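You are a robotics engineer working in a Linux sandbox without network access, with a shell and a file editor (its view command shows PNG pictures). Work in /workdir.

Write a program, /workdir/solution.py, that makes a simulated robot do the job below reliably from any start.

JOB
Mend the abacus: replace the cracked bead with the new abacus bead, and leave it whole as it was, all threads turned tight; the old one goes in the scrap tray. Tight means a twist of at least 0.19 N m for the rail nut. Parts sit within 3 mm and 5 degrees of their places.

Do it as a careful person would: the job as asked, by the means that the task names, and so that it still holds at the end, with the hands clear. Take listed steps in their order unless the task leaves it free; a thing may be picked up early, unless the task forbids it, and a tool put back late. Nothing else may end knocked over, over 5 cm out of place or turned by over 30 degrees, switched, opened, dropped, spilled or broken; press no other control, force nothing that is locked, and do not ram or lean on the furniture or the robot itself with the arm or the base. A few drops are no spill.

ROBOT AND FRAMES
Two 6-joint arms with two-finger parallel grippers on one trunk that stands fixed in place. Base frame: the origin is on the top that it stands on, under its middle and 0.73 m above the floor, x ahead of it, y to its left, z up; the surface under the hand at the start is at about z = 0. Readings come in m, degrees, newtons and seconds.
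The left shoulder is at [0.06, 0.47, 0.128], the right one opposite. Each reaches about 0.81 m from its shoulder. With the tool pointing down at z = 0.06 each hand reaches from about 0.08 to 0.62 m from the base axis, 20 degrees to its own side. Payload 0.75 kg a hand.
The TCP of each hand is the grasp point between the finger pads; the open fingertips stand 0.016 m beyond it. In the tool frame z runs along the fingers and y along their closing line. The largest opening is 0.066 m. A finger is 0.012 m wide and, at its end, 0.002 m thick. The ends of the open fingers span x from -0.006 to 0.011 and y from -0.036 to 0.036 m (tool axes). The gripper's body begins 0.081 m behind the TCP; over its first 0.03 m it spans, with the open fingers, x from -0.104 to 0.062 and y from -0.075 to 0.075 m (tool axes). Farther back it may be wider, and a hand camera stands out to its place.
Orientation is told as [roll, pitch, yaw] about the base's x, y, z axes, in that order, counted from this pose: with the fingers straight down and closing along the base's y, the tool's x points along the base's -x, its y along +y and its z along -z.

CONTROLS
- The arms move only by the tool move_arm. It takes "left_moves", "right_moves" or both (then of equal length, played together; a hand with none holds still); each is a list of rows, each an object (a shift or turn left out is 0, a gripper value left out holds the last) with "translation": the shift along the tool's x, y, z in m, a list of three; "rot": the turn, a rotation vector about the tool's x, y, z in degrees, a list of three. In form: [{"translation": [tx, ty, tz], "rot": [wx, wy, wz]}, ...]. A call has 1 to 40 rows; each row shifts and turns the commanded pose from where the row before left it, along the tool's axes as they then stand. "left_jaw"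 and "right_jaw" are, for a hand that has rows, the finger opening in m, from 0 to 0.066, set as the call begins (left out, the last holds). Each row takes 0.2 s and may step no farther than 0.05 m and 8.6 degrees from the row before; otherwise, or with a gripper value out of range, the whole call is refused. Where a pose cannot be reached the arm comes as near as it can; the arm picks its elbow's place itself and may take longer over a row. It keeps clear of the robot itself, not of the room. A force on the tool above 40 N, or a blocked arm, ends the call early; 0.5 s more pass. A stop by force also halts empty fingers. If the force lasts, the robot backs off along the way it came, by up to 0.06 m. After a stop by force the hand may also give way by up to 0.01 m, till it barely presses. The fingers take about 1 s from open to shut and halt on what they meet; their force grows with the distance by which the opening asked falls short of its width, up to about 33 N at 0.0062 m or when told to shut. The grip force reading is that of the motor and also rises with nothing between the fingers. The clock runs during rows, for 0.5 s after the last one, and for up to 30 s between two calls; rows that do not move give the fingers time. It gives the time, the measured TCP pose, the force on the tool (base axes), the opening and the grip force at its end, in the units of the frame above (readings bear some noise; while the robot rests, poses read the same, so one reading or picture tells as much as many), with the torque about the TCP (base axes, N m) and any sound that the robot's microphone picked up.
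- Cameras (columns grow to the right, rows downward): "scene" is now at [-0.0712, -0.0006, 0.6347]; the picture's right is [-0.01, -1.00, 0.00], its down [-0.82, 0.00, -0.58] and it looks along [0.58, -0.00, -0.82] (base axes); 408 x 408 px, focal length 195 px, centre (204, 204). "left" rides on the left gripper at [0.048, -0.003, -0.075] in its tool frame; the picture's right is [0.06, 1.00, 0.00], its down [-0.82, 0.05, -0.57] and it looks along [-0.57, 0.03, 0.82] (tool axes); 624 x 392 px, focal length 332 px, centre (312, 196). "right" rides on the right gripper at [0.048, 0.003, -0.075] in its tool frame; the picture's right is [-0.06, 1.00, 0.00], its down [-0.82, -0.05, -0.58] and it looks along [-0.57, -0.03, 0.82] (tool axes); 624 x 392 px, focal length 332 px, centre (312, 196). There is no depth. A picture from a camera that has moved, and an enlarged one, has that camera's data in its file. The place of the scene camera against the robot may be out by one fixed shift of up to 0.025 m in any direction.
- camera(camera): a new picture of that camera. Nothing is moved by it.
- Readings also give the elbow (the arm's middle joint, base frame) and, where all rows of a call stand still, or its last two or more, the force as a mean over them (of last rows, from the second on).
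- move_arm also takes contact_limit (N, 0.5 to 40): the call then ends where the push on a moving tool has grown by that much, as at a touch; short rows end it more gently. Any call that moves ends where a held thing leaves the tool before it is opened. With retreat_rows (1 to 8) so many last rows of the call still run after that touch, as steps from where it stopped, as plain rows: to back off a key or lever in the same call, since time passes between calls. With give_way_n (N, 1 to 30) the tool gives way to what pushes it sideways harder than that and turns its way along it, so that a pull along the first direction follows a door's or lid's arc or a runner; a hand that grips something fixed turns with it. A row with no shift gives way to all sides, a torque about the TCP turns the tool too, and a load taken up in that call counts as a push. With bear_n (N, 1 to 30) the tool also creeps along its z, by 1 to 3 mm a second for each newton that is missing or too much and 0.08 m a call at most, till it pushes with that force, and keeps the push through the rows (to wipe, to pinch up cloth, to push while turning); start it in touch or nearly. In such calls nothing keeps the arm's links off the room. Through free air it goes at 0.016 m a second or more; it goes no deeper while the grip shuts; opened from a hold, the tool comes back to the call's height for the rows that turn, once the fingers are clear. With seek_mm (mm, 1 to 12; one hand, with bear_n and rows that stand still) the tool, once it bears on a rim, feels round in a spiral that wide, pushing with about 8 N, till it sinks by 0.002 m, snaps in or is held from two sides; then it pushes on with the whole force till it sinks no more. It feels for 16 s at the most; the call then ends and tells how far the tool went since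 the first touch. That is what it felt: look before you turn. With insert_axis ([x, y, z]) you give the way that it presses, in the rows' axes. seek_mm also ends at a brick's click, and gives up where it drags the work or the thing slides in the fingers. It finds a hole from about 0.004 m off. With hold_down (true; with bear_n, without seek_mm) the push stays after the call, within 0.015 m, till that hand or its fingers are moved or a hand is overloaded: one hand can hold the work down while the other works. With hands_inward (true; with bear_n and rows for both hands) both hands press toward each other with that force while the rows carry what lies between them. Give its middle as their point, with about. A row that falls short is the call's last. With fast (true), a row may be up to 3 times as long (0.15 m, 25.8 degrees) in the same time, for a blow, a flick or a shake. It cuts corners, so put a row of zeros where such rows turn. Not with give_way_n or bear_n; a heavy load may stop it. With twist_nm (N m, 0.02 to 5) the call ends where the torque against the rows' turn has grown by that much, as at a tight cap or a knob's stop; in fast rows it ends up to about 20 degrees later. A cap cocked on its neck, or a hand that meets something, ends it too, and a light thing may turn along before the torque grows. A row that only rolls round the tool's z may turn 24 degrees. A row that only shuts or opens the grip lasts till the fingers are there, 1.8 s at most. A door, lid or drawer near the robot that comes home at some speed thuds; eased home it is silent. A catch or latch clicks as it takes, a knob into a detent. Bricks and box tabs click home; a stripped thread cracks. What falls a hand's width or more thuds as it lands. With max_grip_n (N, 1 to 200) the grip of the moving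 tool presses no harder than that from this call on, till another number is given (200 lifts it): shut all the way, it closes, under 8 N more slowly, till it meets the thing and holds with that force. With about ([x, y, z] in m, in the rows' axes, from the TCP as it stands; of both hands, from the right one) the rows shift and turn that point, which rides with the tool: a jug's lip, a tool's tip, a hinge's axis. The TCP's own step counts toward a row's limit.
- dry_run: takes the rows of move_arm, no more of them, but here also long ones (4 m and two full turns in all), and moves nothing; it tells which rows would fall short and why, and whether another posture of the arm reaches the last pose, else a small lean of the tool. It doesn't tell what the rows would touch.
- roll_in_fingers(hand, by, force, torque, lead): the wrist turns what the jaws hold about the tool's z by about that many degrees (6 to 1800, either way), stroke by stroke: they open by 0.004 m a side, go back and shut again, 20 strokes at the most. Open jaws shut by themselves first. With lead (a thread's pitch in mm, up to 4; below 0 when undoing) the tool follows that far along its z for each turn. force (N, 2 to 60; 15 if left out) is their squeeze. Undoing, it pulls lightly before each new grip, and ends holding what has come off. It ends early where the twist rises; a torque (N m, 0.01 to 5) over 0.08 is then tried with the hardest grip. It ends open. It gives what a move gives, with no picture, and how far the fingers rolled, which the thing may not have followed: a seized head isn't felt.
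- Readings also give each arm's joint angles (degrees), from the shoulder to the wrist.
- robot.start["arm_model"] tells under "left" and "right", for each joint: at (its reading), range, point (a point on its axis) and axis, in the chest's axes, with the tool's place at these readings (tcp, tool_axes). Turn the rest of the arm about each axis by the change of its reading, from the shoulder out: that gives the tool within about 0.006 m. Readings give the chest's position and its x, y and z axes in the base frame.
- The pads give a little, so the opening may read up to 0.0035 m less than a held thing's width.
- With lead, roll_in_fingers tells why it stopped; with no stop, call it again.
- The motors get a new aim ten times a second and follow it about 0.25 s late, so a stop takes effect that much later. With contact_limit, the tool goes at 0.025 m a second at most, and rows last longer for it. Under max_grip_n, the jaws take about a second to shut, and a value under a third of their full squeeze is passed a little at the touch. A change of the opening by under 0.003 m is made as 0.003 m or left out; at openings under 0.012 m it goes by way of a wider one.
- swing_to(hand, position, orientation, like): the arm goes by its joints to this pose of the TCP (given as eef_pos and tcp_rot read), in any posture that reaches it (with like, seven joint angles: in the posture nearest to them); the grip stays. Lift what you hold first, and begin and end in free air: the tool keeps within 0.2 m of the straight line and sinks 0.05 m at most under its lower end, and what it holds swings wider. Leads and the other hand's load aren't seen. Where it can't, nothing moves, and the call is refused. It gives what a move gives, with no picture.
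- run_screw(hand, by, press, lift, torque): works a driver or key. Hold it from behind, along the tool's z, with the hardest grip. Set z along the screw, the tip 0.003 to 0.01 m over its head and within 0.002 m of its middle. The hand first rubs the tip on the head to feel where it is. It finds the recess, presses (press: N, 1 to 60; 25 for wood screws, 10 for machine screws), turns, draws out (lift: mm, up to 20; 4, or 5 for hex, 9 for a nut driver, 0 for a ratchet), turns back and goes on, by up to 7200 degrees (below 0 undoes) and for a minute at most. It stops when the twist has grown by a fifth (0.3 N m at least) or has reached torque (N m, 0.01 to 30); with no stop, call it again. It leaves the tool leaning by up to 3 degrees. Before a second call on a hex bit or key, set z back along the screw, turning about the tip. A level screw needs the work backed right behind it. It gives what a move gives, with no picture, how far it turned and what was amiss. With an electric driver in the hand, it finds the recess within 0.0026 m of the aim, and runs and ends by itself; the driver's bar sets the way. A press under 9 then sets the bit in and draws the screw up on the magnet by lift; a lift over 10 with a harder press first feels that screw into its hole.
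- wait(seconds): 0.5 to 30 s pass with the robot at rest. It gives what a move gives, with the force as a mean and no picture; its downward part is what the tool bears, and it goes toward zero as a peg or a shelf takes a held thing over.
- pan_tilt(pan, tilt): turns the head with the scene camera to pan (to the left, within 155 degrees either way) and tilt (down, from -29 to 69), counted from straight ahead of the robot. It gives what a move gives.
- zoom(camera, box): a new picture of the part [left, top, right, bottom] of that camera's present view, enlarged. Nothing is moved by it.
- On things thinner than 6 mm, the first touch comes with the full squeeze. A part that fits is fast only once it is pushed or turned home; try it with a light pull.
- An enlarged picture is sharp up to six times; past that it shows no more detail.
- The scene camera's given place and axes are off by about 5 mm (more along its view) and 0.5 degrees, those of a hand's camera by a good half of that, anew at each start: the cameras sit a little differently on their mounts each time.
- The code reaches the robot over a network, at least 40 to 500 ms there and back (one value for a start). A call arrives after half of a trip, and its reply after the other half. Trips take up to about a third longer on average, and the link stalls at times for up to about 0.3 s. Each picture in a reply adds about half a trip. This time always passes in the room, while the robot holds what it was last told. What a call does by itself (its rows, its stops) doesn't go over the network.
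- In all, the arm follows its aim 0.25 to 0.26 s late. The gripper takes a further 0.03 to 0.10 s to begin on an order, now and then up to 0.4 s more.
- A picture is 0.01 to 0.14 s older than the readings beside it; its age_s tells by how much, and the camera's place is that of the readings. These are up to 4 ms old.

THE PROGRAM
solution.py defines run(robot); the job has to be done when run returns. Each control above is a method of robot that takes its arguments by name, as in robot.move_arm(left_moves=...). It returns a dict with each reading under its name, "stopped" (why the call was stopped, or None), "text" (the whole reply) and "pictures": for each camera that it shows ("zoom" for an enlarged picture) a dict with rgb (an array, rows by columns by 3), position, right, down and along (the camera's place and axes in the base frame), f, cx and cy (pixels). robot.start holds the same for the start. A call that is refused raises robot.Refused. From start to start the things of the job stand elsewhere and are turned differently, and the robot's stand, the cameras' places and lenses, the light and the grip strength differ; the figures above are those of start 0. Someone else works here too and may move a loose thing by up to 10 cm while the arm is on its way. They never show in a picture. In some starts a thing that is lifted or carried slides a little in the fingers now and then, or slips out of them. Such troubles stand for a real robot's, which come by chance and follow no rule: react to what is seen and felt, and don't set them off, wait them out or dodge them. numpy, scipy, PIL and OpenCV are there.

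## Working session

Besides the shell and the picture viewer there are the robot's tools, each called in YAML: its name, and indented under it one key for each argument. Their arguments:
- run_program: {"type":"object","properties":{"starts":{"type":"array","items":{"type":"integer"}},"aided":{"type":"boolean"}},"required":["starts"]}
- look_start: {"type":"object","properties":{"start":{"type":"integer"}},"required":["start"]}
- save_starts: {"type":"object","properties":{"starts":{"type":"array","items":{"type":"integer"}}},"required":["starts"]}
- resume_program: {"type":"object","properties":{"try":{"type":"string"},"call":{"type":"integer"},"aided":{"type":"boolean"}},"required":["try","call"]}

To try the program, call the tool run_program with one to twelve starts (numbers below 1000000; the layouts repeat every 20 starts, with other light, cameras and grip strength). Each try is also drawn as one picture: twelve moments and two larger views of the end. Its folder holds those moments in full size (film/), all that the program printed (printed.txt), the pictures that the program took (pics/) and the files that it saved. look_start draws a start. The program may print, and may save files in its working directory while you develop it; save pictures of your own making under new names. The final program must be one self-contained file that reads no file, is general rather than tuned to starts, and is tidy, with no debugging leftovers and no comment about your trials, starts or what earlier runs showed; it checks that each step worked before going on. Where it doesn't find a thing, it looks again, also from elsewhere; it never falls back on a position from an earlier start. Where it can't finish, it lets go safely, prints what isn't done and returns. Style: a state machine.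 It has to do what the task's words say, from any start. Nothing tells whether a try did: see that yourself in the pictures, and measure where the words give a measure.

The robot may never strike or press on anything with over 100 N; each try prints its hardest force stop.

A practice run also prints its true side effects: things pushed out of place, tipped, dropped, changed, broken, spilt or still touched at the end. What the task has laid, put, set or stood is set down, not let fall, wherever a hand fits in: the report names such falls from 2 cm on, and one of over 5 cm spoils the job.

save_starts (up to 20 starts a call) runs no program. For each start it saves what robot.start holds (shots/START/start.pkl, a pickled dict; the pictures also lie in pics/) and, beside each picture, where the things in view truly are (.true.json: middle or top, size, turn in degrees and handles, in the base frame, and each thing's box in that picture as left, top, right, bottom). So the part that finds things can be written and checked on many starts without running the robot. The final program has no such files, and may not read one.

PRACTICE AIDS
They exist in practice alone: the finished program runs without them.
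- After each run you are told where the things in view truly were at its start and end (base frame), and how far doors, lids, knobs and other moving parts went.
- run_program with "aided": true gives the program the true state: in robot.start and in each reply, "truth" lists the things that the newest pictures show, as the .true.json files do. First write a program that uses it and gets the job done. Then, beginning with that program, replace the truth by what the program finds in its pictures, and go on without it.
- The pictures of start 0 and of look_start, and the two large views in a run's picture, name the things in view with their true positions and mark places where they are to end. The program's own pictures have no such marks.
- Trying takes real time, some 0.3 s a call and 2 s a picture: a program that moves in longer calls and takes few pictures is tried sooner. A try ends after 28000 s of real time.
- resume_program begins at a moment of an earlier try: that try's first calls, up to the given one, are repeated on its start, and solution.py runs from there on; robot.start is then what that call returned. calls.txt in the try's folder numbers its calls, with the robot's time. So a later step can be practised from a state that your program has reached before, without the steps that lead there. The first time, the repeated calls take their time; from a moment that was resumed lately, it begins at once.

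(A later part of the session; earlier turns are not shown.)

```bash
cd /workdir; ls -R runs; cut -c1-400 runs/002_start0/printed.txt; cat runs/002_start0/calls.txt; cat shots/3/pics/000_right.true.json | head -c 1500
```

```text
runs:
002_start0

runs/002_start0:
calls.txt
film
film.png
pics
printed.txt
solution.py

runs/002_start0/film:
00_0s.png
01_0s.png
02_0s.png
03_0s.png
04_0s.png
05_0s.png
06_3s.png
07_3s.png
08_3s.png
09_3s.png
10_3s.png
11_3s.png

runs/002_start0/pics:
000_left.json
000_left.png
000_right.json
000_right.png
000_scene.json
000_scene.png
001_zoom.json
001_zoom.png
002_zoom.json
002_zoom.png
003_zoom.json
003_zoom.png
005_zoom.json
005_zoom.png
006_zoom.json
006_zoom.png
[{'name': 'abacus bead', 'centre': [0.338, 0.168, 0.033], 'size': [0.029, 0.029, 0.017], 'yaw': -90.0, 'tilt': 0, 'foot_top_z': [0.024, 0.041]}, {'name': 'abacus bead', 'centre': [0.338, 0.134, 0.033], 'size': [0.029, 0.029, 0.017], 'yaw': -90.0, 'tilt': 0, 'foot_top_z': [0.024, 0.041]}, {'name': 'abacus bead', 'centre': [0.338, 0.1, 0.033], 'size': [0.029, 0.029, 0.017], 'yaw': -90.0, 'tilt': 0, 
['Refused', '__class__', '__delattr__', '__dict__', '__dir__', '__doc__', '__eq__', '__firstlineno__', '__format__', '__ge__', '__getattr__', '__getattribute__', '__getstate__', '__gt__', '__hash__', '__init__', '__init_subclass__', '__le__', '__lt__', '__module__', '__ne__', '__new__', '__reduce__', '__reduce_ex__', '__repr__', '__setattr__', '__sizeof__', '__static_attributes__', '__str__', '__s
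4.08 times; it has an f, cx and cy of its own
{'position': array([-7.120e-02, -6.000e-04,  6.347e-01]), 'right': array([-0.0062, -1.    ,  0.    ]), 'down': array([-0.8163,  0.0051, -0.5776]), 'along': array([ 0.5776, -0.0036, -0.8163]), 'f': 794.6, 'cx': 322.3, 'cy': 240.7, 'age_s': 0.031} (408, 408, 3)
1.64 times; it has an f, cx and cy of its own
{'position': array([0.2597, 0.1735, 0.336 ]), 'right': array([-0.0568,  0.9983,  0.0141]), 'down': array([0.824 , 0.0389, 0.5653]), 'along': array([ 0.5638,  0.0438, -0.8248]), 'f': 545.9, 'cx': 512.3, 'cy': 321.9, 'age_s': 0.021} (392, 624, 3)
4.90 times; it has an f, cx and cy of its own
{'position': array([0.2598, 0.1734, 0.3359]), 'right': array([-0.0568,  0.9983,  0.0133]), 'down': array([0.8236, 0.0393, 0.5659]), 'along': array([ 0.5643,  0.0431, -0.8244]), 'f': 1629.0, 'cx': 174.8, 'cy': 519.4, 'age_s': 0.037} (392, 624, 3)
time_s: 2.6
left_eef_pos: [0.3085, 0.3545, 0.3211]
left_tcp_rot: [0.2, 0.7, -0.1]
left_force: [1.5, -1.6, 1.4]
left_moment: [0.0, -0.03, 0.03]
left_width: 0.0661
left_gripper_force: 0.1
left_joint angles: [24.8, -13.2, 0.0, 86.3, 0.1, 107.7, 24.7]
left_elbow: [0.0509, 0.4741, 0.4341]
right_eef_pos: [0.2865, -0.1578, 0.3174]
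right_tcp_rot: [-1.1, 0.8, 0.5]
right_force: [2.0, 3.1, 2.6]
right_moment: [0.01, -0.04, -0.03]
right_width: 0.0661
right_gripper_force: 0.0
right_joint angles: [54.0, 9.6, 0.0, 60.3, 0.1, 111.5, 53.5]
right_elbow: [0.1241, -0.382, 0.4141]
left joints allow a turn about the tool's z of: [200.0, -150.0]
right joints allow a turn about the tool's z of: [120.0, -220.0]
chest position: [0.0002, 0.0001, 0.1279]
chest axes: [[1.0, 0.0, 0.0], [0.0, 1.0, 0.0], [0.0, 0.0, 1.0]]
head pan, tilt: [-0.4, 54.7]
dict_keys(['stopped', 'text', 'time_s', 'left_eef_pos', 'left_tcp_rot', 'left_force', 'left_moment', 'left_width', 'left_gripper_force', 'left_joint angles', 'left_elbow', 'right_eef_pos', 'right_tcp_rot', 'right_force', 'right_moment', 'right_width', 'right_gripper_force', 'right_joint angles', 'right_elbow', "left joints allow a turn about the tool's z of", "right joints allow a turn about the t
dict_keys([])
[{'name': 'abacus bead', 'centre': [0.338, 0.168, 0.033], 'size': [0.029, 0.029, 0.017], 'yaw': -90.0, 'tilt': 0, 'foot_top_z': [0.024, 0.041]}, {'name': 'abacus bead', 'centre': [0.338, 0.134, 0.033], 'size': [0.029, 0.029, 0.017], 'yaw': -90.0, 'tilt': 0, 'foot_top_z': [0.024, 0.041]}, {'name': 'abacus bead', 'centre': [0.338, 0.1, 0.033], 'size': [0.029, 0.029, 0.017], 'yaw': -90.0, 'tilt': 0, 
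1 0.1 s zoom
2 0.3 s zoom
3 0.6 s zoom
4 2.6 s move_arm
5 2.8 s zoom
6 3.0 s zoom
{"time_s": 0.0, "things": [{"name": "abacus beam", "centre": [0.188, 0.15, 0.059], "size": [0.175, 0.024, 0.012], "yaw": -90.0, "tilt": 0, "foot_top_z": [0.053, 0.065]}, {"name": "abacus bead", "centre": [0.264, 0.007, 0.009], "size": [0.029, 0.029, 0.017], "yaw": 92.0, "tilt": 0, "foot_top_z": [0.0, 0.017]}, {"name": "abacus rail", "centre": [0.188, 0.15, 0.156], "size": [0.208, 0.03, 0.014], "yaw": -90.0, "tilt": 0, "foot_top_z": [0.149, 0.163]}, {"name": "rail nut", "centre": [0.188, 0.246, 0.17], "size": [0.026, 0.026, 0.015], "yaw": -90.0, "tilt": 0, "foot_top_z": [0.163, 0.178]}, {"name": "rail nut", "centre": [0.188, 0.054, 0.17], "size": [0.026, 0.026, 0.015], "yaw": -90.0, "tilt": 0, "foot_top_z": [0.163, 0.178]}, {"name": "soroban scrap", "top": [0.255, -0.092, 0.004], "size": [0.104, 0.084], "yaw": 166.0}, {"name": "leaflet", "centre": [0.51, 0.445, 0.133], "size": [0.42, 0.193, 0.265], "yaw": -84.0, "tilt": 0, "foot_top_z": [0.0, 0.265]}, {"name": "abacus frame", "centre": [0.188, 0.15, 0.091], "size": [0.208, 0.03, 0.166], "yaw": -90.0, "tilt": 0, "foot_top_z": [0.008, 0.174]}, {"name": "polish tin", "centre": [0.538, -0.37, 0.013], "size": [0.062, 0.062, 0.026], "yaw": -90.0, "tilt": 0, "foot_top_z": [0.0, 0.026], "box": [367, 165, 413, 208]}]}
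```

```bash
cd /workdir; python3 -c "
import json,pickle,glob
import numpy as np
for s in range(20):
    T={}
    for c in ['left','right','scene']:
        d=json.load(open(f'shots/{s}/pics/000_{c}.true.json'))
        for t in d['things']: T[(t['name'],tuple(t.get('centre',t.get('top'))))]=t
    d=pickle.load(open(f'shots/{s}/start.pkl','rb'))
    names={}
    for (n,c),t in T.items(): names.setdefault(n,[]).append(t)
    print(s,'L',d['left_eef_pos'],d['left_tcp_rot'],'R',d['right_eef_pos'],d['right_tcp_rot'], d['head pan, tilt'], d['pictures']['scene']['f'], d['pictures']['left']['f'], d['pictures']['right']['f'])
    o=''
    for n,v in names.items():
        for t in v:
            if n=='rail nut' or n=='abacus frame' or n=='abacus rail': continue
            if n!='abacus bead' or t['centre'][2]<0.02: o+=' | %s %s %s'%(n.replace('abacus ',''),t.get('centre',t.get('top')),t['yaw'])
    print('     ',o)
"; python3 -c "
from PIL import Image
W=Image.new('RGB',(1440,1224))
p='runs/002_start0/pics/'
W.paste(Image.open(p+'005_zoom.png').resize((816,816),Image.LANCZOS),(0,0))
W.paste(Image.open(p+'006_zoom.png'),(0,816))
W.paste(Image.open(p+'002_zoom.png'),(816,0))
W.paste(Image.open(p+'003_zoom.png'),(816,400))
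W.save('tmp/a.png')"
```

```text
0 L [0.3056, 0.1777, 0.2591] [0.9, 0.8, -0.2] R [0.2842, -0.0417, 0.2575] [-1.2, 0.7, 0.6] [-0.4, 54.7] 194.8 332.5 332.5
       | bead [0.196, -0.002, 0.009] 164.0 | beam [0.338, 0.1, 0.059] -90.0
1 L [0.2994, 0.1884, 0.2597] [1.0, 0.6, -0.2] R [0.2839, -0.0442, 0.2577] [-1.2, 0.7, 0.6] [14.3, 49.1] 152.0 332.5 332.5
       | bead [0.197, 0.057, 0.009] 133.0 | beam [0.338, 0.1, 0.059] -90.0
2 L [0.2763, 0.2218, 0.3161] [0.7, 0.7, -0.1] R [0.2841, -0.0456, 0.2579] [-1.1, 0.6, 0.5] [-4.0, 60.3] 154.9 332.5 332.5
       | bead [0.141, 0.07, 0.009] -133.0 | beam [0.338, 0.1, 0.059] -90.0
3 L [0.2755, 0.3656, 0.3445] [0.4, 0.9, 0.0] R [0.3003, -0.4697, 0.3242] [-0.1, 1.0, 0.0] [12.5, 63.6] 171.8 332.5 332.5
       | beam [0.188, 0.15, 0.059] -90.0 | bead [0.264, 0.007, 0.009] 92.0 | soroban scrap [0.255, -0.092, 0.004] 166.0 | leaflet [0.51, 0.445, 0.133] -84.0 | polish tin [0.538, -0.37, 0.013] -90.0
4 L [0.2819, 0.0621, 0.2819] [1.1, 0.7, -0.4] R [0.312, -0.1646, 0.2588] [-0.9, 0.8, 0.3] [-2.4, 52.2] 156.4 332.5 332.5
       | bead [0.13, -0.023, 0.009] -77.0 | beam [0.288, 0.0, 0.059] -90.0
5 L [0.2897, 0.3023, 0.2824] [0.6, 0.9, -0.2] R [0.3004, -0.4696, 0.324] [-0.1, 1.0, 0.3] [13.6, 52.7] 177.6 332.5 332.5
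       | bead [0.248, 0.188, 0.009] -62.0 | beam [0.338, 0.15, 0.059] -90.0
6 L [0.404, 0.4394, 0.2596] [0.1, 1.2, -0.1] R [0.286, -0.0284, 0.2576] [-1.1, 0.7, 0.6] [-4.0, 57.8] 177.7 332.5 332.5
       | beam [0.238, 0.1, 0.059] -90.0 | soroban scrap [0.274, -0.142, 0.004] -155.0 | leaflet [0.499, 0.278, 0.133] -98.0 | scrap tray [0.274, -0.142, 0.013] -155.0
7 L [0.3121, 0.1672, 0.2594] [0.9, 0.7, -0.2] R [0.3434, -0.0766, 0.2577] [-1.0, 0.9, 0.6] [12.4, 48.7] 154.5 332.5 332.5
       | bead [0.434, -0.113, 0.009] -146.0 | beam [0.338, 0.1, 0.059] -90.0
8 L [0.2989, 0.1897, 0.2596] [0.9, 0.8, -0.1] R [0.2859, -0.0269, 0.2576] [-1.1, 0.7, 0.6] [6.9, 62.5] 176.0 332.5 332.5
       | beam [0.238, 0.1, 0.059] -90.0 | bead [0.305, -0.063, 0.009] -145.0 | soroban scrap [0.126, -0.12, 0.004] 146.0 | scrap tray [0.126, -0.12, 0.013] 146.0 | leaflet [0.483, 0.392, 0.133] -86.0
9 L [0.2796, 0.074, 0.2818] [1.1, 0.6, -0.3] R [0.3129, -0.1637, 0.2595] [-0.7, 0.8, 0.2] [-4.7, 57.3] 202.6 332.5 332.5
       | bead [0.37, -0.146, 0.009] 126.0 | beam [0.288, 0.0, 0.059] -90.0
10 L [0.3443, 0.237, 0.2594] [0.7, 0.9, -0.2] R [0.3461, -0.0651, 0.2574] [-1.1, 0.8, 0.5] [6.1, 54.2] 179.0 332.5 332.5
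       | bead [0.451, -0.003, 0.009] -61.0 | beam [0.338, 0.1, 0.059] -90.0
11 L [0.3233, 0.2656, 0.2604] [0.7, 0.8, -0.1] R [0.2838, -0.044, 0.2578] [-1.2, 0.7, 0.6] [12.1, 53.6] 155.7 332.5 332.5
       | bead [0.192, 0.119, 0.009] -20.0 | beam [0.288, 0.1, 0.059] -90.0
12 L [0.325, 0.1382, 0.2588] [1.0, 0.8, -0.3] R [0.3279, -0.1288, 0.2586] [-0.9, 0.8, 0.3] [-3.2, 62.7] 181.6 332.5 332.5
       | beam [0.238, 0.05, 0.059] -90.0 | bead [0.14, -0.198, 0.009] -6.0 | soroban scrap [0.302, -0.162, 0.004] -74.0 | scrap tray [0.302, -0.162, 0.013] -74.0 | leaflet [0.546, 0.211, 0.133] -87.0
13 L [0.3429, 0.3099, 0.26] [0.5, 1.0, -0.1] R [0.3003, -0.4693, 0.3237] [-0.1, 1.0, 0.1] [11.6, 63.3] 164.4 332.5 332.5
       | beam [0.288, 0.15, 0.059] -90.0 | bead [0.265, -0.086, 0.009] -96.0 | soroban scrap [0.367, -0.186, 0.004] -96.0 | leaflet [0.487, 0.451, 0.133] -80.0 | scrap tray [0.367, -0.186, 0.013] -96.0
14 L [0.3192, 0.2707, 0.296] [0.7, 0.7, -0.1] R [0.286, -0.0325, 0.2578] [-1.1, 0.7, 0.4] [6.5, 64.1] 204.2 332.5 332.5
       | beam [0.188, 0.1, 0.059] -90.0 | bead [0.099, -0.097, 0.009] 170.0
15 L [0.3449, 0.2363, 0.2591] [0.8, 0.9, -0.1] R [0.2834, -0.0474, 0.258] [-1.2, 0.7, 0.6] [-0.4, 57.0] 181.4 332.5 332.5
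       | bead [0.39, -0.055, 0.009] 89.0 | beam [0.338, 0.1, 0.059] -90.0
16 L [0.3446, 0.2374, 0.2594] [0.8, 0.8, -0.1] R [0.2846, -0.0395, 0.2575] [-1.1, 0.7, 0.6] [-6.0, 64.9] 161.9 332.5 332.5
       | bead [0.231, -0.055, 0.009] 132.0 | beam [0.338, 0.1, 0.059] -90.0
17 L [0.3363, 0.2493, 0.2592] [0.8, 0.9, -0.1] R [0.2841, -0.042, 0.2577] [-1.1, 0.6, 0.6] [-2.9, 65.2] 156.4 332.5 332.5
       | bead [0.195, 0.01, 0.009] -167.0 | beam [0.338, 0.1, 0.059] -90.0
18 L [0.3074, 0.285, 0.3237] [0.6, 0.8, 0.0] R [0.2857, -0.0322, 0.2571] [-1.2, 0.8, 0.5] [4.9, 58.3] 197.1 332.5 332.5
       | beam [0.288, 0.15, 0.059] -90.0 | bead [0.444, 0.142, 0.009] -141.0
19 L [0.3074, 0.1751, 0.288] [0.9, 0.8, -0.2] R [0.3422, -0.0825, 0.2578] [-1.1, 0.8, 0.5] [-5.2, 55.1] 211.7 332.5 332.5
       | bead [0.234, 0.095, 0.009] -43.0 | beam [0.338, 0.1, 0.059] -90.0
```

View /workdir/tmp/a.png

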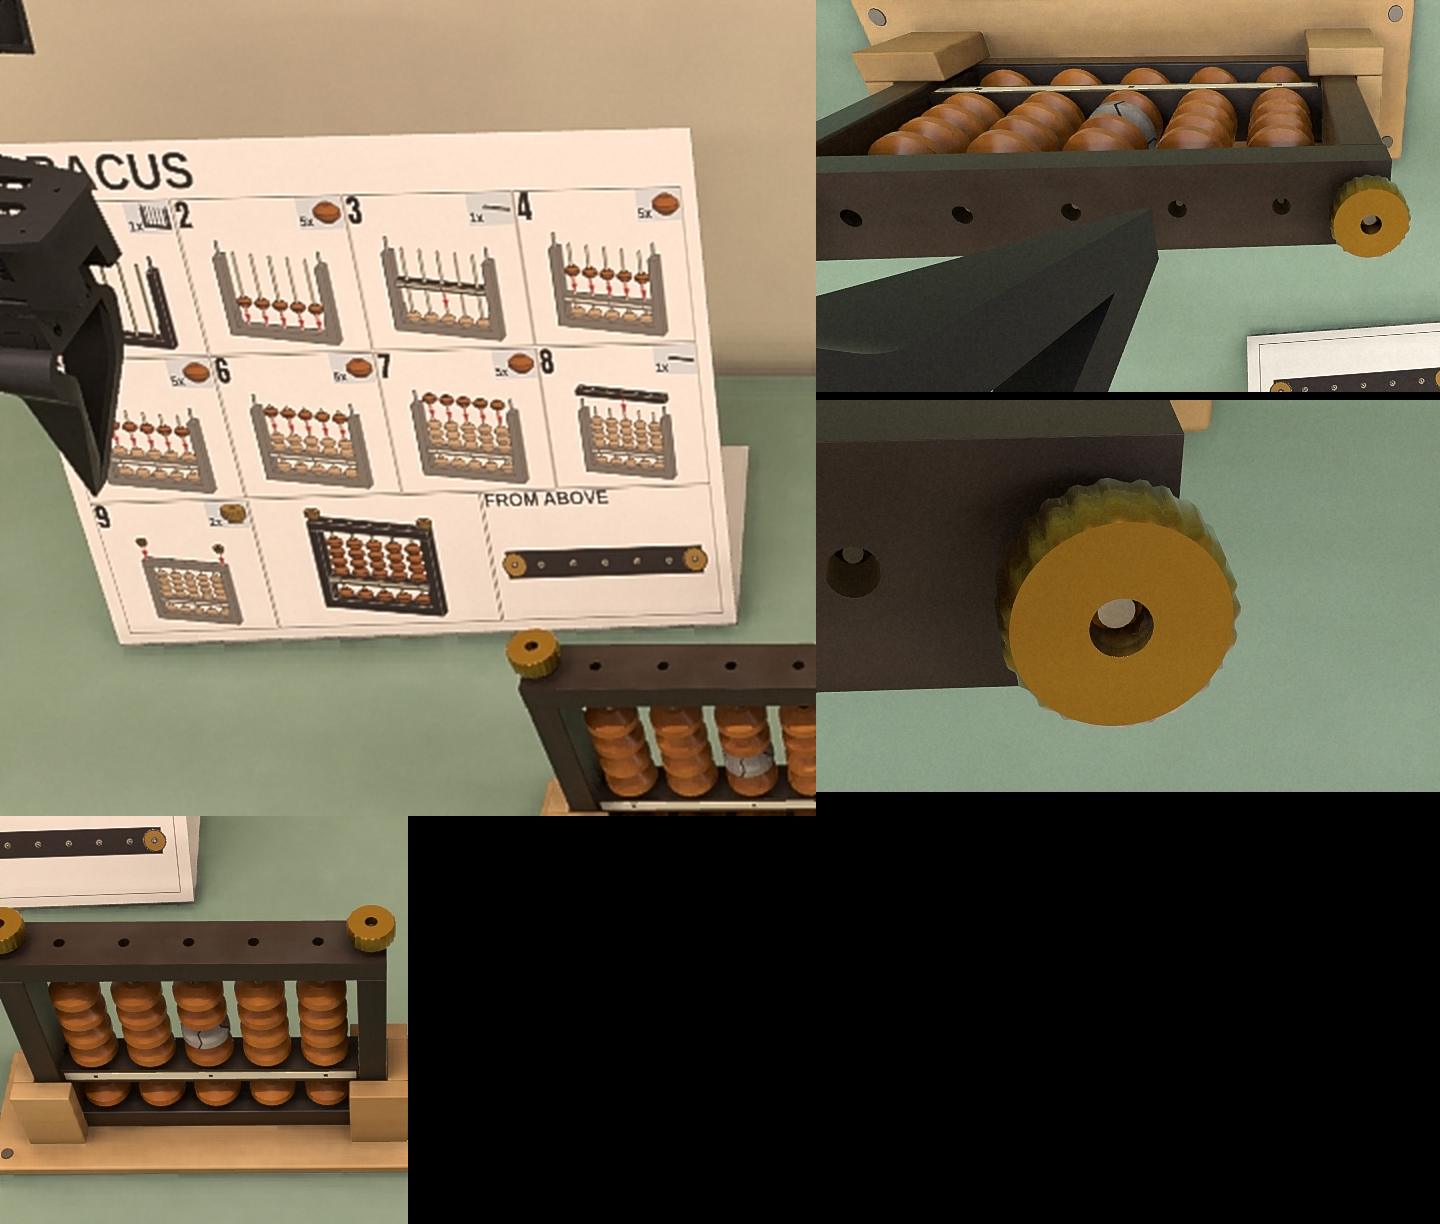

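```bash
cd /workdir; cat > tmp/crop.py <<'E'
import json,pickle
import numpy as np
from PIL import Image
def proj(p,X):
    d=np.array(X)-p['position']; z=d@p['along']
    return np.array([p['cx']+p['f']*(d@p['right'])/z,p['cy']+p['f']*(d@p['down'])/z])
W=Image.new('RGB',(400*5,300*4))
for s in range(20):
    d=pickle.load(open(f'shots/{s}/start.pkl','rb'))
    for c in ['left','right','scene']:
        for t in json.load(open(f'shots/{s}/pics/000_{c}.true.json'))['things']:
            if t['name']=='abacus beam': B=t['centre']
    p=d['pictures']['scene']; u=proj(p,[B[0],B[1],0.09])
    W.paste(Image.fromarray(p['rgb']).crop((int(u[0]-50),int(u[1]-37),int(u[0]+50),int(u[1]+38))).resize((400,300),Image.LANCZOS),((s%5)*400,(s//5)*300))
W.save('tmp/a.png')
E
python3 tmp/crop.py
```

```text
(no output)
```

View /workdir/tmp/a.png

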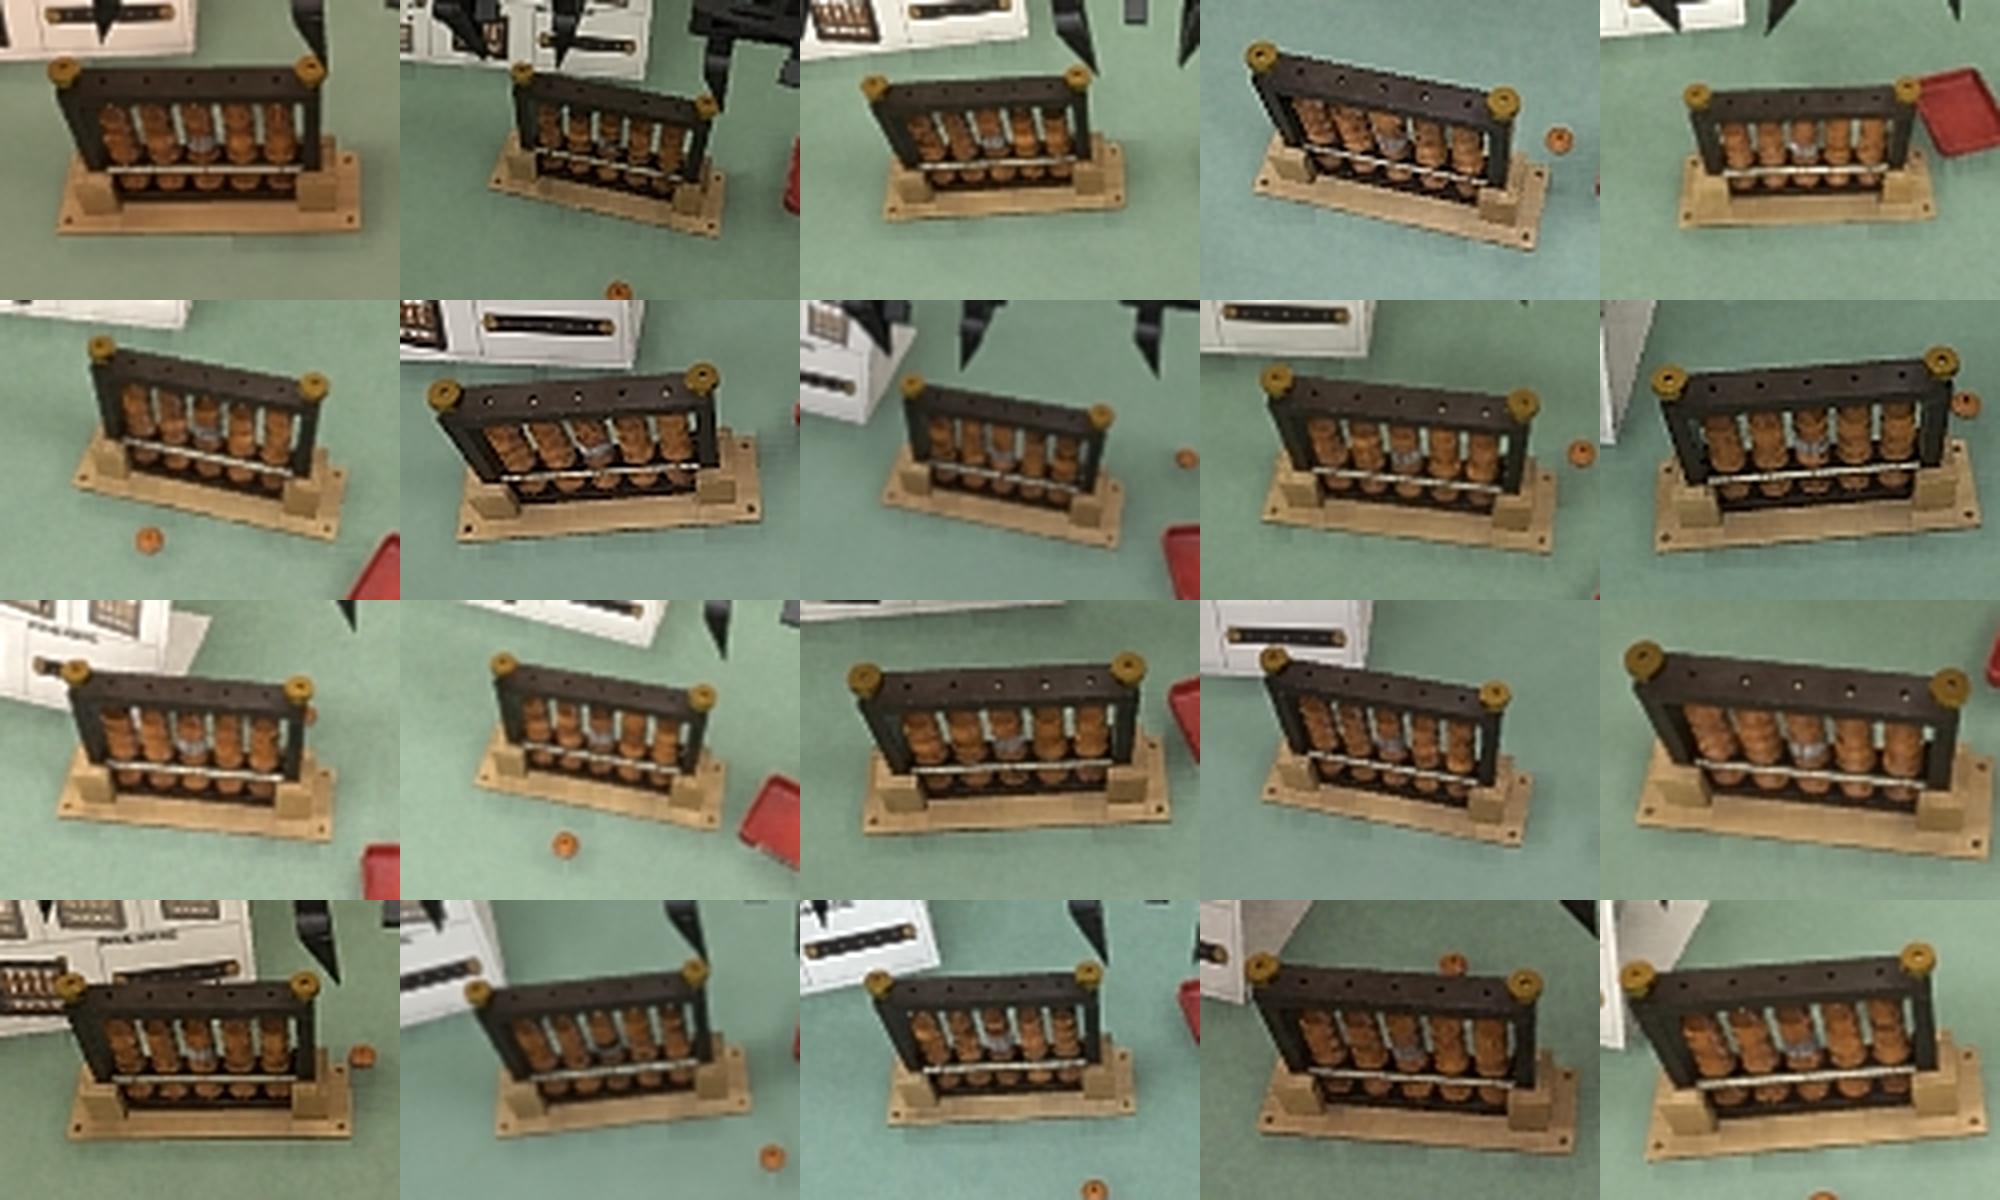

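```bash
cd /workdir; cat > solution.py <<'E'
import numpy as np, time
from scipy.spatial.transform import Rotation as Rot
R0=np.diag([-1.,1,-1])
def pose(r,h):
    return np.array(r[h+'_eef_pos']), Rot.from_euler('xyz',r[h+'_tcp_rot'],degrees=True).as_matrix()@R0
def show(tag,r,h='left'):
    print(tag,r['time_s'],r[h+'_eef_pos'],r[h+'_tcp_rot'],r[h+'_force'],r[h+'_moment'],r[h+'_joint angles'],r['stopped'])
def run(robot):
    Z={'translation':[0,0,0]}
    for i in range(3):
        r=robot.move_arm(left_moves=[Z]); show('zero',r)
    for ax in range(3):
        for sg in (1,-1):
            for i in range(8):
                t=[0,0,0]; t[ax]=0.001*sg
                r=robot.move_arm(left_moves=[{'translation':t}]); show('step%d %d'%(ax,sg),r)
    r=robot.wait(seconds=2); show('wait',r)
    r=robot.move_arm(left_moves=[{'rot':[0,0,22.5]}]*4); show('rot',r)
    r=robot.move_arm(left_moves=[{'rot':[0,0,-22.5]}]*4); show('rot',r)
    r=robot.move_arm(left_moves=[{'translation':[0,0.03,0]}]*4); show('far',r)
    r=robot.wait(seconds=2); show('wait',r)
    r=robot.move_arm(left_moves=[{'translation':[0,-0.03,0]}]*4); show('back',r)
    r=robot.wait(seconds=2); show('wait',r)
    r=robot.dry_run(left_moves=[{'translation':[0,-0.05,0]}]*8); print(r['text']); print(r.keys())
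    r=robot.swing_to(hand='left',position=[0.3,0.2,0.26],orientation=[0,0,0]); show('swing',r); print(r['text'])
    r=robot.wait(seconds=2); show('wait',r)
    r=robot.swing_to(hand='left',position=[0.3,0.2,0.26],orientation=[0,0,90]); show('swing',r)
    r=robot.swing_to(hand='left',position=[0.3,0.2,0.26],orientation=[0,0,-90]); show('swing',r)
    r=robot.camera(camera='left'); print(r['text']); print(r.keys())
E
```

```text
(no output)
```

run_program:
  starts: [0]

```text
start 0: the program ran to its end; ended at 68 s after 64 calls; force stops 0; side effects: none; picture: runs/003_start0/film.png
truly, at the start (base frame, m): abacus bead middle [0.338, 0.168, 0.033], turned -90.0 degrees; abacus bead middle [0.338, 0.134, 0.033], turned -90.0 degrees; abacus bead middle [0.338, 0.1, 0.033], turned -90.0 degrees; abacus bead middle [0.338, 0.066, 0.033], turned -90.0 degrees; abacus bead middle [0.338, 0.032, 0.033], turned -90.0 degrees; abacus beam middle [0.338, 0.1, 0.059], turned -90.0 degrees; abacus bead middle [0.338, 0.168, 0.074], turned -90.0 degrees; abacus bead middle [0.338, 0.168, 0.091], turned -90.0 degrees; abacus bead middle [0.338, 0.168, 0.108], turned -90.0 degrees; abacus bead middle [0.338, 0.168, 0.125], turned -90.0 degrees; abacus bead middle [0.338, 0.134, 0.074], turned -90.0 degrees; abacus bead middle [0.338, 0.134, 0.091], turned -90.0 degrees; abacus bead middle [0.338, 0.134, 0.108], turned -90.0 degrees; abacus bead middle [0.338, 0.134, 0.125], turned -90.0 degrees; abacus bead middle [0.338, 0.1, 0.074], turned -90.0 degrees; abacus bead middle [0.196, -0.002, 0.009], turned 164.0 degrees
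truly, at the end (base frame, m): abacus bead middle [0.338, 0.168, 0.033], turned -90.0 degrees; abacus bead middle [0.338, 0.134, 0.033], turned -90.0 degrees; abacus bead middle [0.338, 0.1, 0.033], turned -90.0 degrees; abacus bead middle [0.338, 0.066, 0.033], turned -90.0 degrees; abacus bead middle [0.338, 0.032, 0.033], turned -90.0 degrees; abacus beam middle [0.338, 0.1, 0.059], turned -90.0 degrees; abacus bead middle [0.338, 0.168, 0.074], turned -90.0 degrees; abacus bead middle [0.338, 0.168, 0.091], turned -90.0 degrees; abacus bead middle [0.338, 0.168, 0.108], turned -90.0 degrees; abacus bead middle [0.338, 0.168, 0.125], turned -90.0 degrees; abacus bead middle [0.338, 0.134, 0.074], turned -90.0 degrees; abacus bead middle [0.338, 0.134, 0.091], turned -90.0 degrees; abacus bead middle [0.338, 0.134, 0.108], turned -90.0 degrees; abacus bead middle [0.338, 0.134, 0.125], turned -90.0 degrees; abacus bead middle [0.338, 0.1, 0.074], turned -90.0 degrees; abacus bead middle [0.196, -0.002, 0.009], turned 164.0 degrees
98.4, 49.6] None
wait 47.4 [0.305, 0.1793, 0.259] [0.9, 0.8, -0.2] [-1.7, 2.0, -2.4] [-0.07, -0.02, -0.01] [49.8, 5.3, 0.0, 77.5, 0.1, 98.5, 49.6] None
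rot 48.9 [0.3052, 0.1793, 0.2586] [-0.9, 1.1, -89.4] [-1.3, 1.1, -1.3] [-0.01, 0.02, 0.05] [49.8, 5.4, 0.0, 77.5, 0.0, 98.6, -39.6] None
rot 50.4 [0.305, 0.1783, 0.2591] [0.8, 0.9, -0.6] [-0.4, 0.3, -0.9] [0.02, 0.0, -0.03] [49.9, 5.4, 0.0, 77.4, 0.2, 98.4, 49.2] None
far 51.9 [0.3076, 0.2948, 0.2601] [0.5, 1.1, 0.0] [2.9, -0.7, 1.8] [0.04, 0.04, 0.01] [35.2, -9.6, 0.0, 94.6, 0.2, 96.2, 35.1] None
wait 54.5 [0.3072, 0.2953, 0.2597] [0.6, 1.1, -0.1] [1.4, -1.1, 1.5] [0.02, 0.05, 0.05] [35.1, -9.7, 0.0, 94.9, 0.2, 96.1, 35.0] None
back 56.0 [0.3035, 0.1807, 0.2584] [0.9, 0.9, -0.3] [-2.9, 2.5, -1.6] [-0.01, -0.01, -0.06] [49.8, 4.9, 0.0, 78.2, 0.2, 98.2, 49.5] None
wait 58.6 [0.3042, 0.1798, 0.2591] [0.8, 0.9, -0.1] [-2.0, 2.5, -1.5] [-0.01, -0.04, -0.03] [49.8, 5.1, 0.0, 77.8, 0.2, 98.3, 49.7] None
left hand would fall short: row 3, 4, 5, 6, 7, 8 (row 3: the arm would meet the other arm; short by 0.006 m and 0.0 degrees; no clear posture reaches the last pose from here)
dict_keys(['stopped', 'text', 'left hand would fall short', 'pictures'])
swing 59.8 [0.3011, 0.1966, 0.2509] [1.0, 1.1, 0.0] [2.1, -2.4, 1.7] [0.02, 0.04, 0.05] [48.5, 2.1, 0.0, 83.1, 0.2, 96.3, 48.4] None
time_s: 59.8
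left_eef_pos: [0.3011, 0.1966, 0.2509]
left_tcp_rot: [1.0, 1.1, 0.0]
left_force: [2.1, -2.4, 1.7]
left_moment: [0.02, 0.04, 0.05]
left_width: 0.0661
left_gripper_force: 0.1
left_joint angles: [48.5, 2.1, 0.0, 83.1, 0.2, 96.3, 48.4]
left_elbow: [0.107, 0.417, 0.4259]
right_eef_pos: [0.2843, -0.0416, 0.2577]
right_tcp_rot: [-1.0, 0.8, 0.6]
right_force: [0.2, -0.2, -0.2]
right_moment: [0.0, -0.02, 0.03]
right_width: 0.0661
right_gripper_force: 0.1
right_joint angles: [62.3, 31.3, 0.0, 38.5, 0.3, 111.6, 61.7]
right_elbow: [0.1559, -0.2869, 0.3539]
chest position: [0.0002, 0.0001, 0.1279]
chest axes: [[1.0, 0.0, 0.0], [0.0, 1.0, 0.0], [0.0, 0.0, 1.0]]
head pan, tilt: [-0.4, 54.7]
wait 62.4 [0.3006, 0.1973, 0.251] [1.0, 1.1, 0.0] [1.6, -3.4, 1.4] [0.05, 0.05, 0.04] [48.5, 2.0, 0.0, 83.3, 0.2, 96.2, 48.4] None
swing 64.4 [0.3008, 0.1975, 0.2511] [1.0, -0.9, 89.4] [2.7, -2.6, 1.5] [0.04, -0.02, 0.0] [48.5, 1.9, 0.0, 83.4, 0.1, 96.0, 137.9] None
swing 67.6 [0.3005, 0.1988, 0.251] [-1.0, 1.2, -89.7] [1.1, -0.9, -0.1] [0.0, 0.02, 0.01] [48.5, 1.8, 0.0, 83.5, 0.0, 96.3, -41.3] None
taken
dict_keys(['stopped', 'text', 'taken', 'pictures'])
```

```bash
cd /workdir; cat runs/003*/printed.txt | cut -c1-260
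```

```text
zero 1.3 [0.3061, 0.177, 0.2592] [0.7, 0.7, -0.2] [0.9, -1.8, 0.5] [-0.01, 0.03, -0.01] [49.9, 5.6, 0.0, 77.2, 0.1, 98.3, 49.7] None
zero 2.3 [0.3061, 0.177, 0.2592] [0.7, 0.7, -0.2] [-0.1, -0.8, 1.1] [0.0, 0.0, -0.01] [49.9, 5.6, 0.0, 77.2, 0.1, 98.3, 49.7] None
zero 3.1 [0.306, 0.1771, 0.2591] [0.7, 0.7, -0.2] [1.8, -2.2, 0.7] [0.04, 0.02, 0.0] [49.9, 5.6, 0.0, 77.2, 0.1, 98.3, 49.7] None
step0 1 4.0 [0.306, 0.1771, 0.2591] [0.7, 0.7, -0.2] [1.0, -0.8, 0.2] [0.0, 0.02, -0.03] [49.9, 5.5, 0.0, 77.2, 0.1, 98.2, 49.7] None
step0 1 4.9 [0.306, 0.177, 0.2591] [0.7, 0.7, -0.2] [0.9, -0.7, 0.6] [0.01, 0.01, -0.04] [49.9, 5.5, 0.0, 77.2, 0.1, 98.2, 49.7] None
step0 1 5.7 [0.3052, 0.1767, 0.2589] [0.7, 0.7, -0.2] [1.8, -2.2, 1.2] [0.0, 0.03, -0.03] [50.1, 5.5, 0.0, 77.2, 0.1, 98.2, 49.9] None
step0 1 6.6 [0.3041, 0.1767, 0.2577] [0.9, 0.8, -0.2] [2.9, -2.5, 2.3] [0.02, 0.05, -0.04] [50.2, 5.5, 0.0, 77.5, 0.1, 98.2, 50.0] None
step0 1 7.5 [0.3038, 0.1767, 0.257] [1.0, 0.9, -0.1] [2.7, -2.8, 2.1] [0.02, 0.04, -0.01] [50.2, 5.5, 0.0, 77.6, 0.1, 98.2, 50.0] None
step0 1 8.3 [0.3024, 0.1767, 0.257] [1.0, 0.9, -0.2] [3.4, -3.8, 2.0] [0.01, 0.03, 0.0] [50.4, 5.4, 0.0, 77.8, 0.1, 98.2, 50.2] None
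step0 1 9.2 [0.3022, 0.1769, 0.2564] [1.0, 0.9, -0.1] [2.9, -4.4, 1.6] [0.04, 0.03, -0.03] [50.4, 5.3, 0.0, 78.0, 0.1, 98.0, 50.2] None
step0 1 10.1 [0.3007, 0.1769, 0.2563] [1.0, 0.9, -0.1] [2.8, -2.5, 0.9] [0.0, 0.0, -0.05] [50.6, 5.2, 0.0, 78.2, 0.1, 98.0, 50.4] None
step0 -1 10.9 [0.3006, 0.177, 0.2563] [1.0, 0.9, -0.2] [2.3, -3.0, 1.3] [0.01, 0.02, -0.04] [50.6, 5.1, 0.0, 78.3, 0.1, 98.0, 50.4] None
step0 -1 11.8 [0.3005, 0.177, 0.2563] [1.0, 0.9, -0.2] [1.0, -1.5, 0.3] [0.03, 0.02, 0.01] [50.6, 5.1, 0.0, 78.3, 0.1, 98.0, 50.4] None
step0 -1 12.6 [0.3005, 0.1771, 0.2563] [1.0, 0.9, -0.2] [1.0, -0.2, 0.2] [0.0, -0.02, 0.01] [50.6, 5.1, 0.0, 78.3, 0.1, 98.0, 50.4] None
step0 -1 13.5 [0.3005, 0.1771, 0.2564] [1.0, 0.9, -0.2] [0.4, 0.5, -0.3] [-0.03, 0.0, 0.0] [50.6, 5.1, 0.0, 78.3, 0.1, 98.0, 50.4] None
step0 -1 14.4 [0.3006, 0.1771, 0.2565] [1.0, 0.9, -0.2] [-0.1, 0.4, -0.5] [-0.06, -0.01, 0.04] [50.6, 5.1, 0.0, 78.3, 0.1, 98.0, 50.3] None
step0 -1 15.2 [0.3013, 0.1775, 0.2565] [1.0, 0.9, -0.2] [-1.2, 2.0, -1.3] [-0.01, -0.04, 0.05] [50.4, 5.1, 0.0, 78.2, 0.1, 98.1, 50.2] None
step0 -1 16.1 [0.3016, 0.1776, 0.2574] [1.0, 0.9, -0.2] [-1.8, 3.4, -2.9] [-0.02, -0.03, 0.01] [50.4, 5.1, 0.0, 78.1, 0.1, 98.1, 50.2] None
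step0 -1 17.0 [0.3027, 0.1781, 0.2581] [0.9, 0.8, -0.2] [-2.8, 1.3, -1.7] [-0.04, 0.04, 0.03] [50.2, 5.1, 0.0, 78.0, 0.1, 98.1, 50.0] None
step1 1 17.8 [0.3034, 0.1786, 0.2583] [0.9, 0.8, -0.2] [-1.5, 2.0, -2.6] [-0.03, -0.03, 0.02] [50.1, 5.1, 0.0, 77.9, 0.1, 98.2, 49.9] None
step1 1 18.7 [0.3036, 0.1786, 0.2584] [0.9, 0.8, -0.2] [0.0, -0.3, -0.1] [0.04, 0.02, 0.03] [50.1, 5.1, 0.0, 77.9, 0.1, 98.2, 49.8] None
step1 1 19.6 [0.3042, 0.1791, 0.2583] [0.9, 0.8, -0.2] [0.6, -1.4, 0.0] [0.02, 0.07, 0.03] [50.0, 5.1, 0.0, 77.9, 0.1, 98.2, 49.7] None
step1 1 20.5 [0.305, 0.1796, 0.2582] [0.8, 0.7, -0.2] [1.9, -3.0, 2.5] [0.03, 0.07, 0.02] [49.9, 5.1, 0.0, 77.9, 0.1, 98.1, 49.6] None
step1 1 21.4 [0.3054, 0.1801, 0.2581] [0.8, 0.7, -0.2] [1.8, -2.9, 2.1] [0.01, -0.02, 0.03] [49.8, 5.1, 0.0, 77.9, 0.1, 98.1, 49.5] None
step1 1 22.2 [0.3053, 0.1807, 0.2568] [1.0, 0.9, -0.2] [2.1, -3.5, 2.3] [0.04, 0.03, 0.01] [49.7, 5.1, 0.0, 78.3, 0.1, 98.0, 49.4] None
step1 1 23.1 [0.3063, 0.1816, 0.2564] [1.0, 0.9, -0.2] [2.7, -1.8, 1.0] [-0.01, -0.03, 0.01] [49.5, 5.1, 0.0, 78.3, 0.1, 98.0, 49.2] None
step1 1 23.9 [0.3065, 0.182, 0.2567] [1.0, 0.9, -0.2] [1.5, -3.7, 2.3] [0.0, 0.02, 0.03] [49.4, 5.0, 0.0, 78.3, 0.1, 98.0, 49.2] None
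step1 -1 24.8 [0.3064, 0.1821, 0.2568] [1.0, 0.9, -0.2] [2.6, -2.5, 1.5] [0.02, 0.0, -0.03] [49.4, 5.0, 0.0, 78.4, 0.1, 98.0, 49.2] None
step1 -1 25.7 [0.3063, 0.1822, 0.2568] [1.0, 0.9, -0.2] [1.7, -2.6, 0.4] [-0.02, 0.01, 0.03] [49.4, 5.0, 0.0, 78.4, 0.1, 98.0, 49.2] None
step1 -1 26.5 [0.3063, 0.1822, 0.2568] [1.0, 0.9, -0.2] [1.0, -1.4, -0.1] [-0.04, 0.0, 0.01] [49.4, 4.9, 0.0, 78.4, 0.1, 98.0, 49.2] None
step1 -1 27.4 [0.3061, 0.1823, 0.2569] [1.0, 0.9, -0.1] [-0.1, 0.2, -0.4] [-0.03, 0.0, -0.01] [49.4, 4.9, 0.0, 78.4, 0.1, 98.0, 49.2] None
step1 -1 28.3 [0.3058, 0.1824, 0.2573] [1.0, 0.9, -0.1] [-1.1, 2.3, -2.2] [-0.05, -0.01, -0.03] [49.4, 4.9, 0.0, 78.3, 0.1, 98.1, 49.2] None
step1 -1 29.1 [0.3055, 0.182, 0.2575] [1.0, 0.9, -0.1] [-1.2, 2.3, -1.4] [-0.02, -0.01, -0.05] [49.5, 4.9, 0.0, 78.3, 0.1, 98.1, 49.3] None
step1 -1 30.0 [0.3052, 0.1816, 0.2578] [0.9, 0.9, -0.2] [-1.6, 1.9, -1.8] [-0.01, -0.02, -0.06] [49.6, 4.9, 0.0, 78.2, 0.1, 98.1, 49.4] None
step1 -1 30.9 [0.3048, 0.1803, 0.2591] [0.8, 0.7, -0.2] [-1.0, 3.0, -2.1] [-0.02, -0.01, -0.04] [49.8, 5.0, 0.0, 77.9, 0.1, 98.2, 49.6] None
step2 1 31.7 [0.3049, 0.1802, 0.2592] [0.8, 0.7, -0.2] [-0.9, 1.7, -1.9] [-0.01, -0.03, 0.01] [49.8, 5.0, 0.0, 77.9, 0.1, 98.2, 49.6] None
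step2 1 32.6 [0.3053, 0.1794, 0.2592] [0.6, 0.5, -0.2] [-0.8, 0.6, 0.4] [0.04, 0.05, -0.01] [49.8, 5.0, 0.0, 77.9, 0.1, 97.9, 49.6] None
step2 1 33.5 [0.3057, 0.1793, 0.2582] [0.7, 0.6, -0.2] [-1.2, 2.7, -1.6] [-0.03, 0.0, -0.02] [49.8, 5.1, 0.0, 77.9, 0.1, 97.9, 49.6] None
step2 1 34.3 [0.3058, 0.1792, 0.258] [0.7, 0.6, -0.2] [-0.2, -0.2, 0.5] [0.01, 0.05, -0.02] [49.8, 5.2, 0.0, 77.9, 0.1, 97.9, 49.6] None
step2 1 35.2 [0.3063, 0.1784, 0.2581] [0.6, 0.5, -0.2] [-0.1, -0.7, 1.5] [0.05, 0.02, -0.03] [49.8, 5.2, 0.0, 77.9, 0.1, 97.7, 49.6] None
step2 1 36.1 [0.3062, 0.1782, 0.2573] [0.5, 0.5, -0.2] [1.2, -0.1, 1.6] [0.09, 0.03, -0.02] [49.8, 5.2, 0.0, 78.0, 0.1, 97.5, 49.6] None
step2 1 36.9 [0.3063, 0.178, 0.2571] [0.5, 0.4, -0.2] [1.4, -1.3, 1.3] [0.04, 0.0, -0.05] [49.8, 5.2, 0.0, 78.0, 0.1, 97.4, 49.6] None
step2 1 37.8 [0.3066, 0.1779, 0.2551] [0.5, 0.5, -0.2] [-0.2, -1.3, 2.1] [0.03, 0.04, -0.02] [49.8, 5.2, 0.0, 78.4, 0.1, 97.1, 49.6] None
step2 -1 38.6 [0.3065, 0.1779, 0.255] [0.5, 0.5, -0.2] [0.5, -2.3, 1.9] [0.01, 0.05, -0.02] [49.8, 5.2, 0.0, 78.4, 0.1, 97.1, 49.6] None
step2 -1 39.5 [0.3064, 0.178, 0.2549] [0.6, 0.5, -0.2] [-0.1, -0.1, 1.3] [-0.06, -0.04, 0.0] [49.8, 5.2, 0.0, 78.4, 0.1, 97.1, 49.6] None
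step2 -1 40.4 [0.3055, 0.1791, 0.2546] [0.8, 0.8, -0.2] [-1.1, 1.1, -1.9] [-0.04, -0.03, -0.07] [49.8, 5.2, 0.0, 78.5, 0.1, 97.5, 49.6] None
step2 -1 41.2 [0.3055, 0.1791, 0.2547] [0.9, 0.8, -0.2] [-1.3, 1.5, -1.3] [-0.02, -0.01, 0.0] [49.8, 5.2, 0.0, 78.4, 0.1, 97.5, 49.6] None
step2 -1 42.1 [0.305, 0.1798, 0.2551] [1.0, 0.9, -0.2] [-1.6, 3.0, -1.9] [-0.01, -0.02, -0.04] [49.8, 5.2, 0.0, 78.4, 0.1, 97.8, 49.6] None
step2 -1 43.0 [0.305, 0.1795, 0.2562] [1.0, 0.9, -0.2] [-2.3, 2.7, -1.8] [-0.04, -0.03, -0.02] [49.8, 5.2, 0.0, 78.2, 0.1, 98.0, 49.6] None
step2 -1 43.9 [0.3048, 0.1796, 0.2573] [1.0, 0.9, -0.2] [-2.2, 2.5, -2.8] [-0.03, -0.07, -0.02] [49.8, 5.2, 0.0, 77.9, 0.1, 98.2, 49.6] None
step2 -1 44.7 [0.3049, 0.1795, 0.2586] [1.0, 0.9, -0.2] [-1.4, 3.4, -1.8] [-0.02, -0.05, 0.01] [49.8, 5.2, 0.0, 77.6, 0.1, 98.4, 49.6] None
wait 47.4 [0.305, 0.1793, 0.259] [0.9, 0.8, -0.2] [-1.7, 2.0, -2.4] [-0.07, -0.02, -0.01] [49.8, 5.3, 0.0, 77.5, 0.1, 98.5, 49.6] None
rot 48.9 [0.3052, 0.1793, 0.2586] [-0.9, 1.1, -89.4] [-1.3, 1.1, -1.3] [-0.01, 0.02, 0.05] [49.8, 5.4, 0.0, 77.5, 0.0, 98.6, -39.6] None
rot 50.4 [0.305, 0.1783, 0.2591] [0.8, 0.9, -0.6] [-0.4, 0.3, -0.9] [0.02, 0.0, -0.03] [49.9, 5.4, 0.0, 77.4, 0.2, 98.4, 49.2] None
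far 51.9 [0.3076, 0.2948, 0.2601] [0.5, 1.1, 0.0] [2.9, -0.7, 1.8] [0.04, 0.04, 0.01] [35.2, -9.6, 0.0, 94.6, 0.2, 96.2, 35.1] None
wait 54.5 [0.3072, 0.2953, 0.2597] [0.6, 1.1, -0.1] [1.4, -1.1, 1.5] [0.02, 0.05, 0.05] [35.1, -9.7, 0.0, 94.9, 0.2, 96.1, 35.0] None
back 56.0 [0.3035, 0.1807, 0.2584] [0.9, 0.9, -0.3] [-2.9, 2.5, -1.6] [-0.01, -0.01, -0.06] [49.8, 4.9, 0.0, 78.2, 0.2, 98.2, 49.5] None
wait 58.6 [0.3042, 0.1798, 0.2591] [0.8, 0.9, -0.1] [-2.0, 2.5, -1.5] [-0.01, -0.04, -0.03] [49.8, 5.1, 0.0, 77.8, 0.2, 98.3, 49.7] None
left hand would fall short: row 3, 4, 5, 6, 7, 8 (row 3: the arm would meet the other arm; short by 0.006 m and 0.0 degrees; no clear posture reaches the last pose from here)
dict_keys(['stopped', 'text', 'left hand would fall short', 'pictures'])
swing 59.8 [0.3011, 0.1966, 0.2509] [1.0, 1.1, 0.0] [2.1, -2.4, 1.7] [0.02, 0.04, 0.05] [48.5, 2.1, 0.0, 83.1, 0.2, 96.3, 48.4] None
time_s: 59.8
left_eef_pos: [0.3011, 0.1966, 0.2509]
left_tcp_rot: [1.0, 1.1, 0.0]
left_force: [2.1, -2.4, 1.7]
left_moment: [0.02, 0.04, 0.05]
left_width: 0.0661
left_gripper_force: 0.1
left_joint angles: [48.5, 2.1, 0.0, 83.1, 0.2, 96.3, 48.4]
left_elbow: [0.107, 0.417, 0.4259]
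right_eef_pos: [0.2843, -0.0416, 0.2577]
right_tcp_rot: [-1.0, 0.8, 0.6]
right_force: [0.2, -0.2, -0.2]
right_moment: [0.0, -0.02, 0.03]
right_width: 0.0661
right_gripper_force: 0.1
right_joint angles: [62.3, 31.3, 0.0, 38.5, 0.3, 111.6, 61.7]
right_elbow: [0.1559, -0.2869, 0.3539]
chest position: [0.0002, 0.0001, 0.1279]
chest axes: [[1.0, 0.0, 0.0], [0.0, 1.0, 0.0], [0.0, 0.0, 1.0]]
head pan, tilt: [-0.4, 54.7]
wait 62.4 [0.3006, 0.1973, 0.251] [1.0, 1.1, 0.0] [1.6, -3.4, 1.4] [0.05, 0.05, 0.04] [48.5, 2.0, 0.0, 83.3, 0.2, 96.2, 48.4] None
swing 64.4 [0.3008, 0.1975, 0.2511] [1.0, -0.9, 89.4] [2.7, -2.6, 1.5] [0.04, -0.02, 0.0] [48.5, 1.9, 0.0, 83.4, 0.1, 96.0, 137.9] None
swing 67.6 [0.3005, 0.1988, 0.251] [-1.0, 1.2, -89.7] [1.1, -0.9, -0.1] [0.0, 0.02, 0.01] [48.5, 1.8, 0.0, 83.5, 0.0, 96.3, -41.3] None
taken
dict_keys(['stopped', 'text', 'taken', 'pictures'])
```

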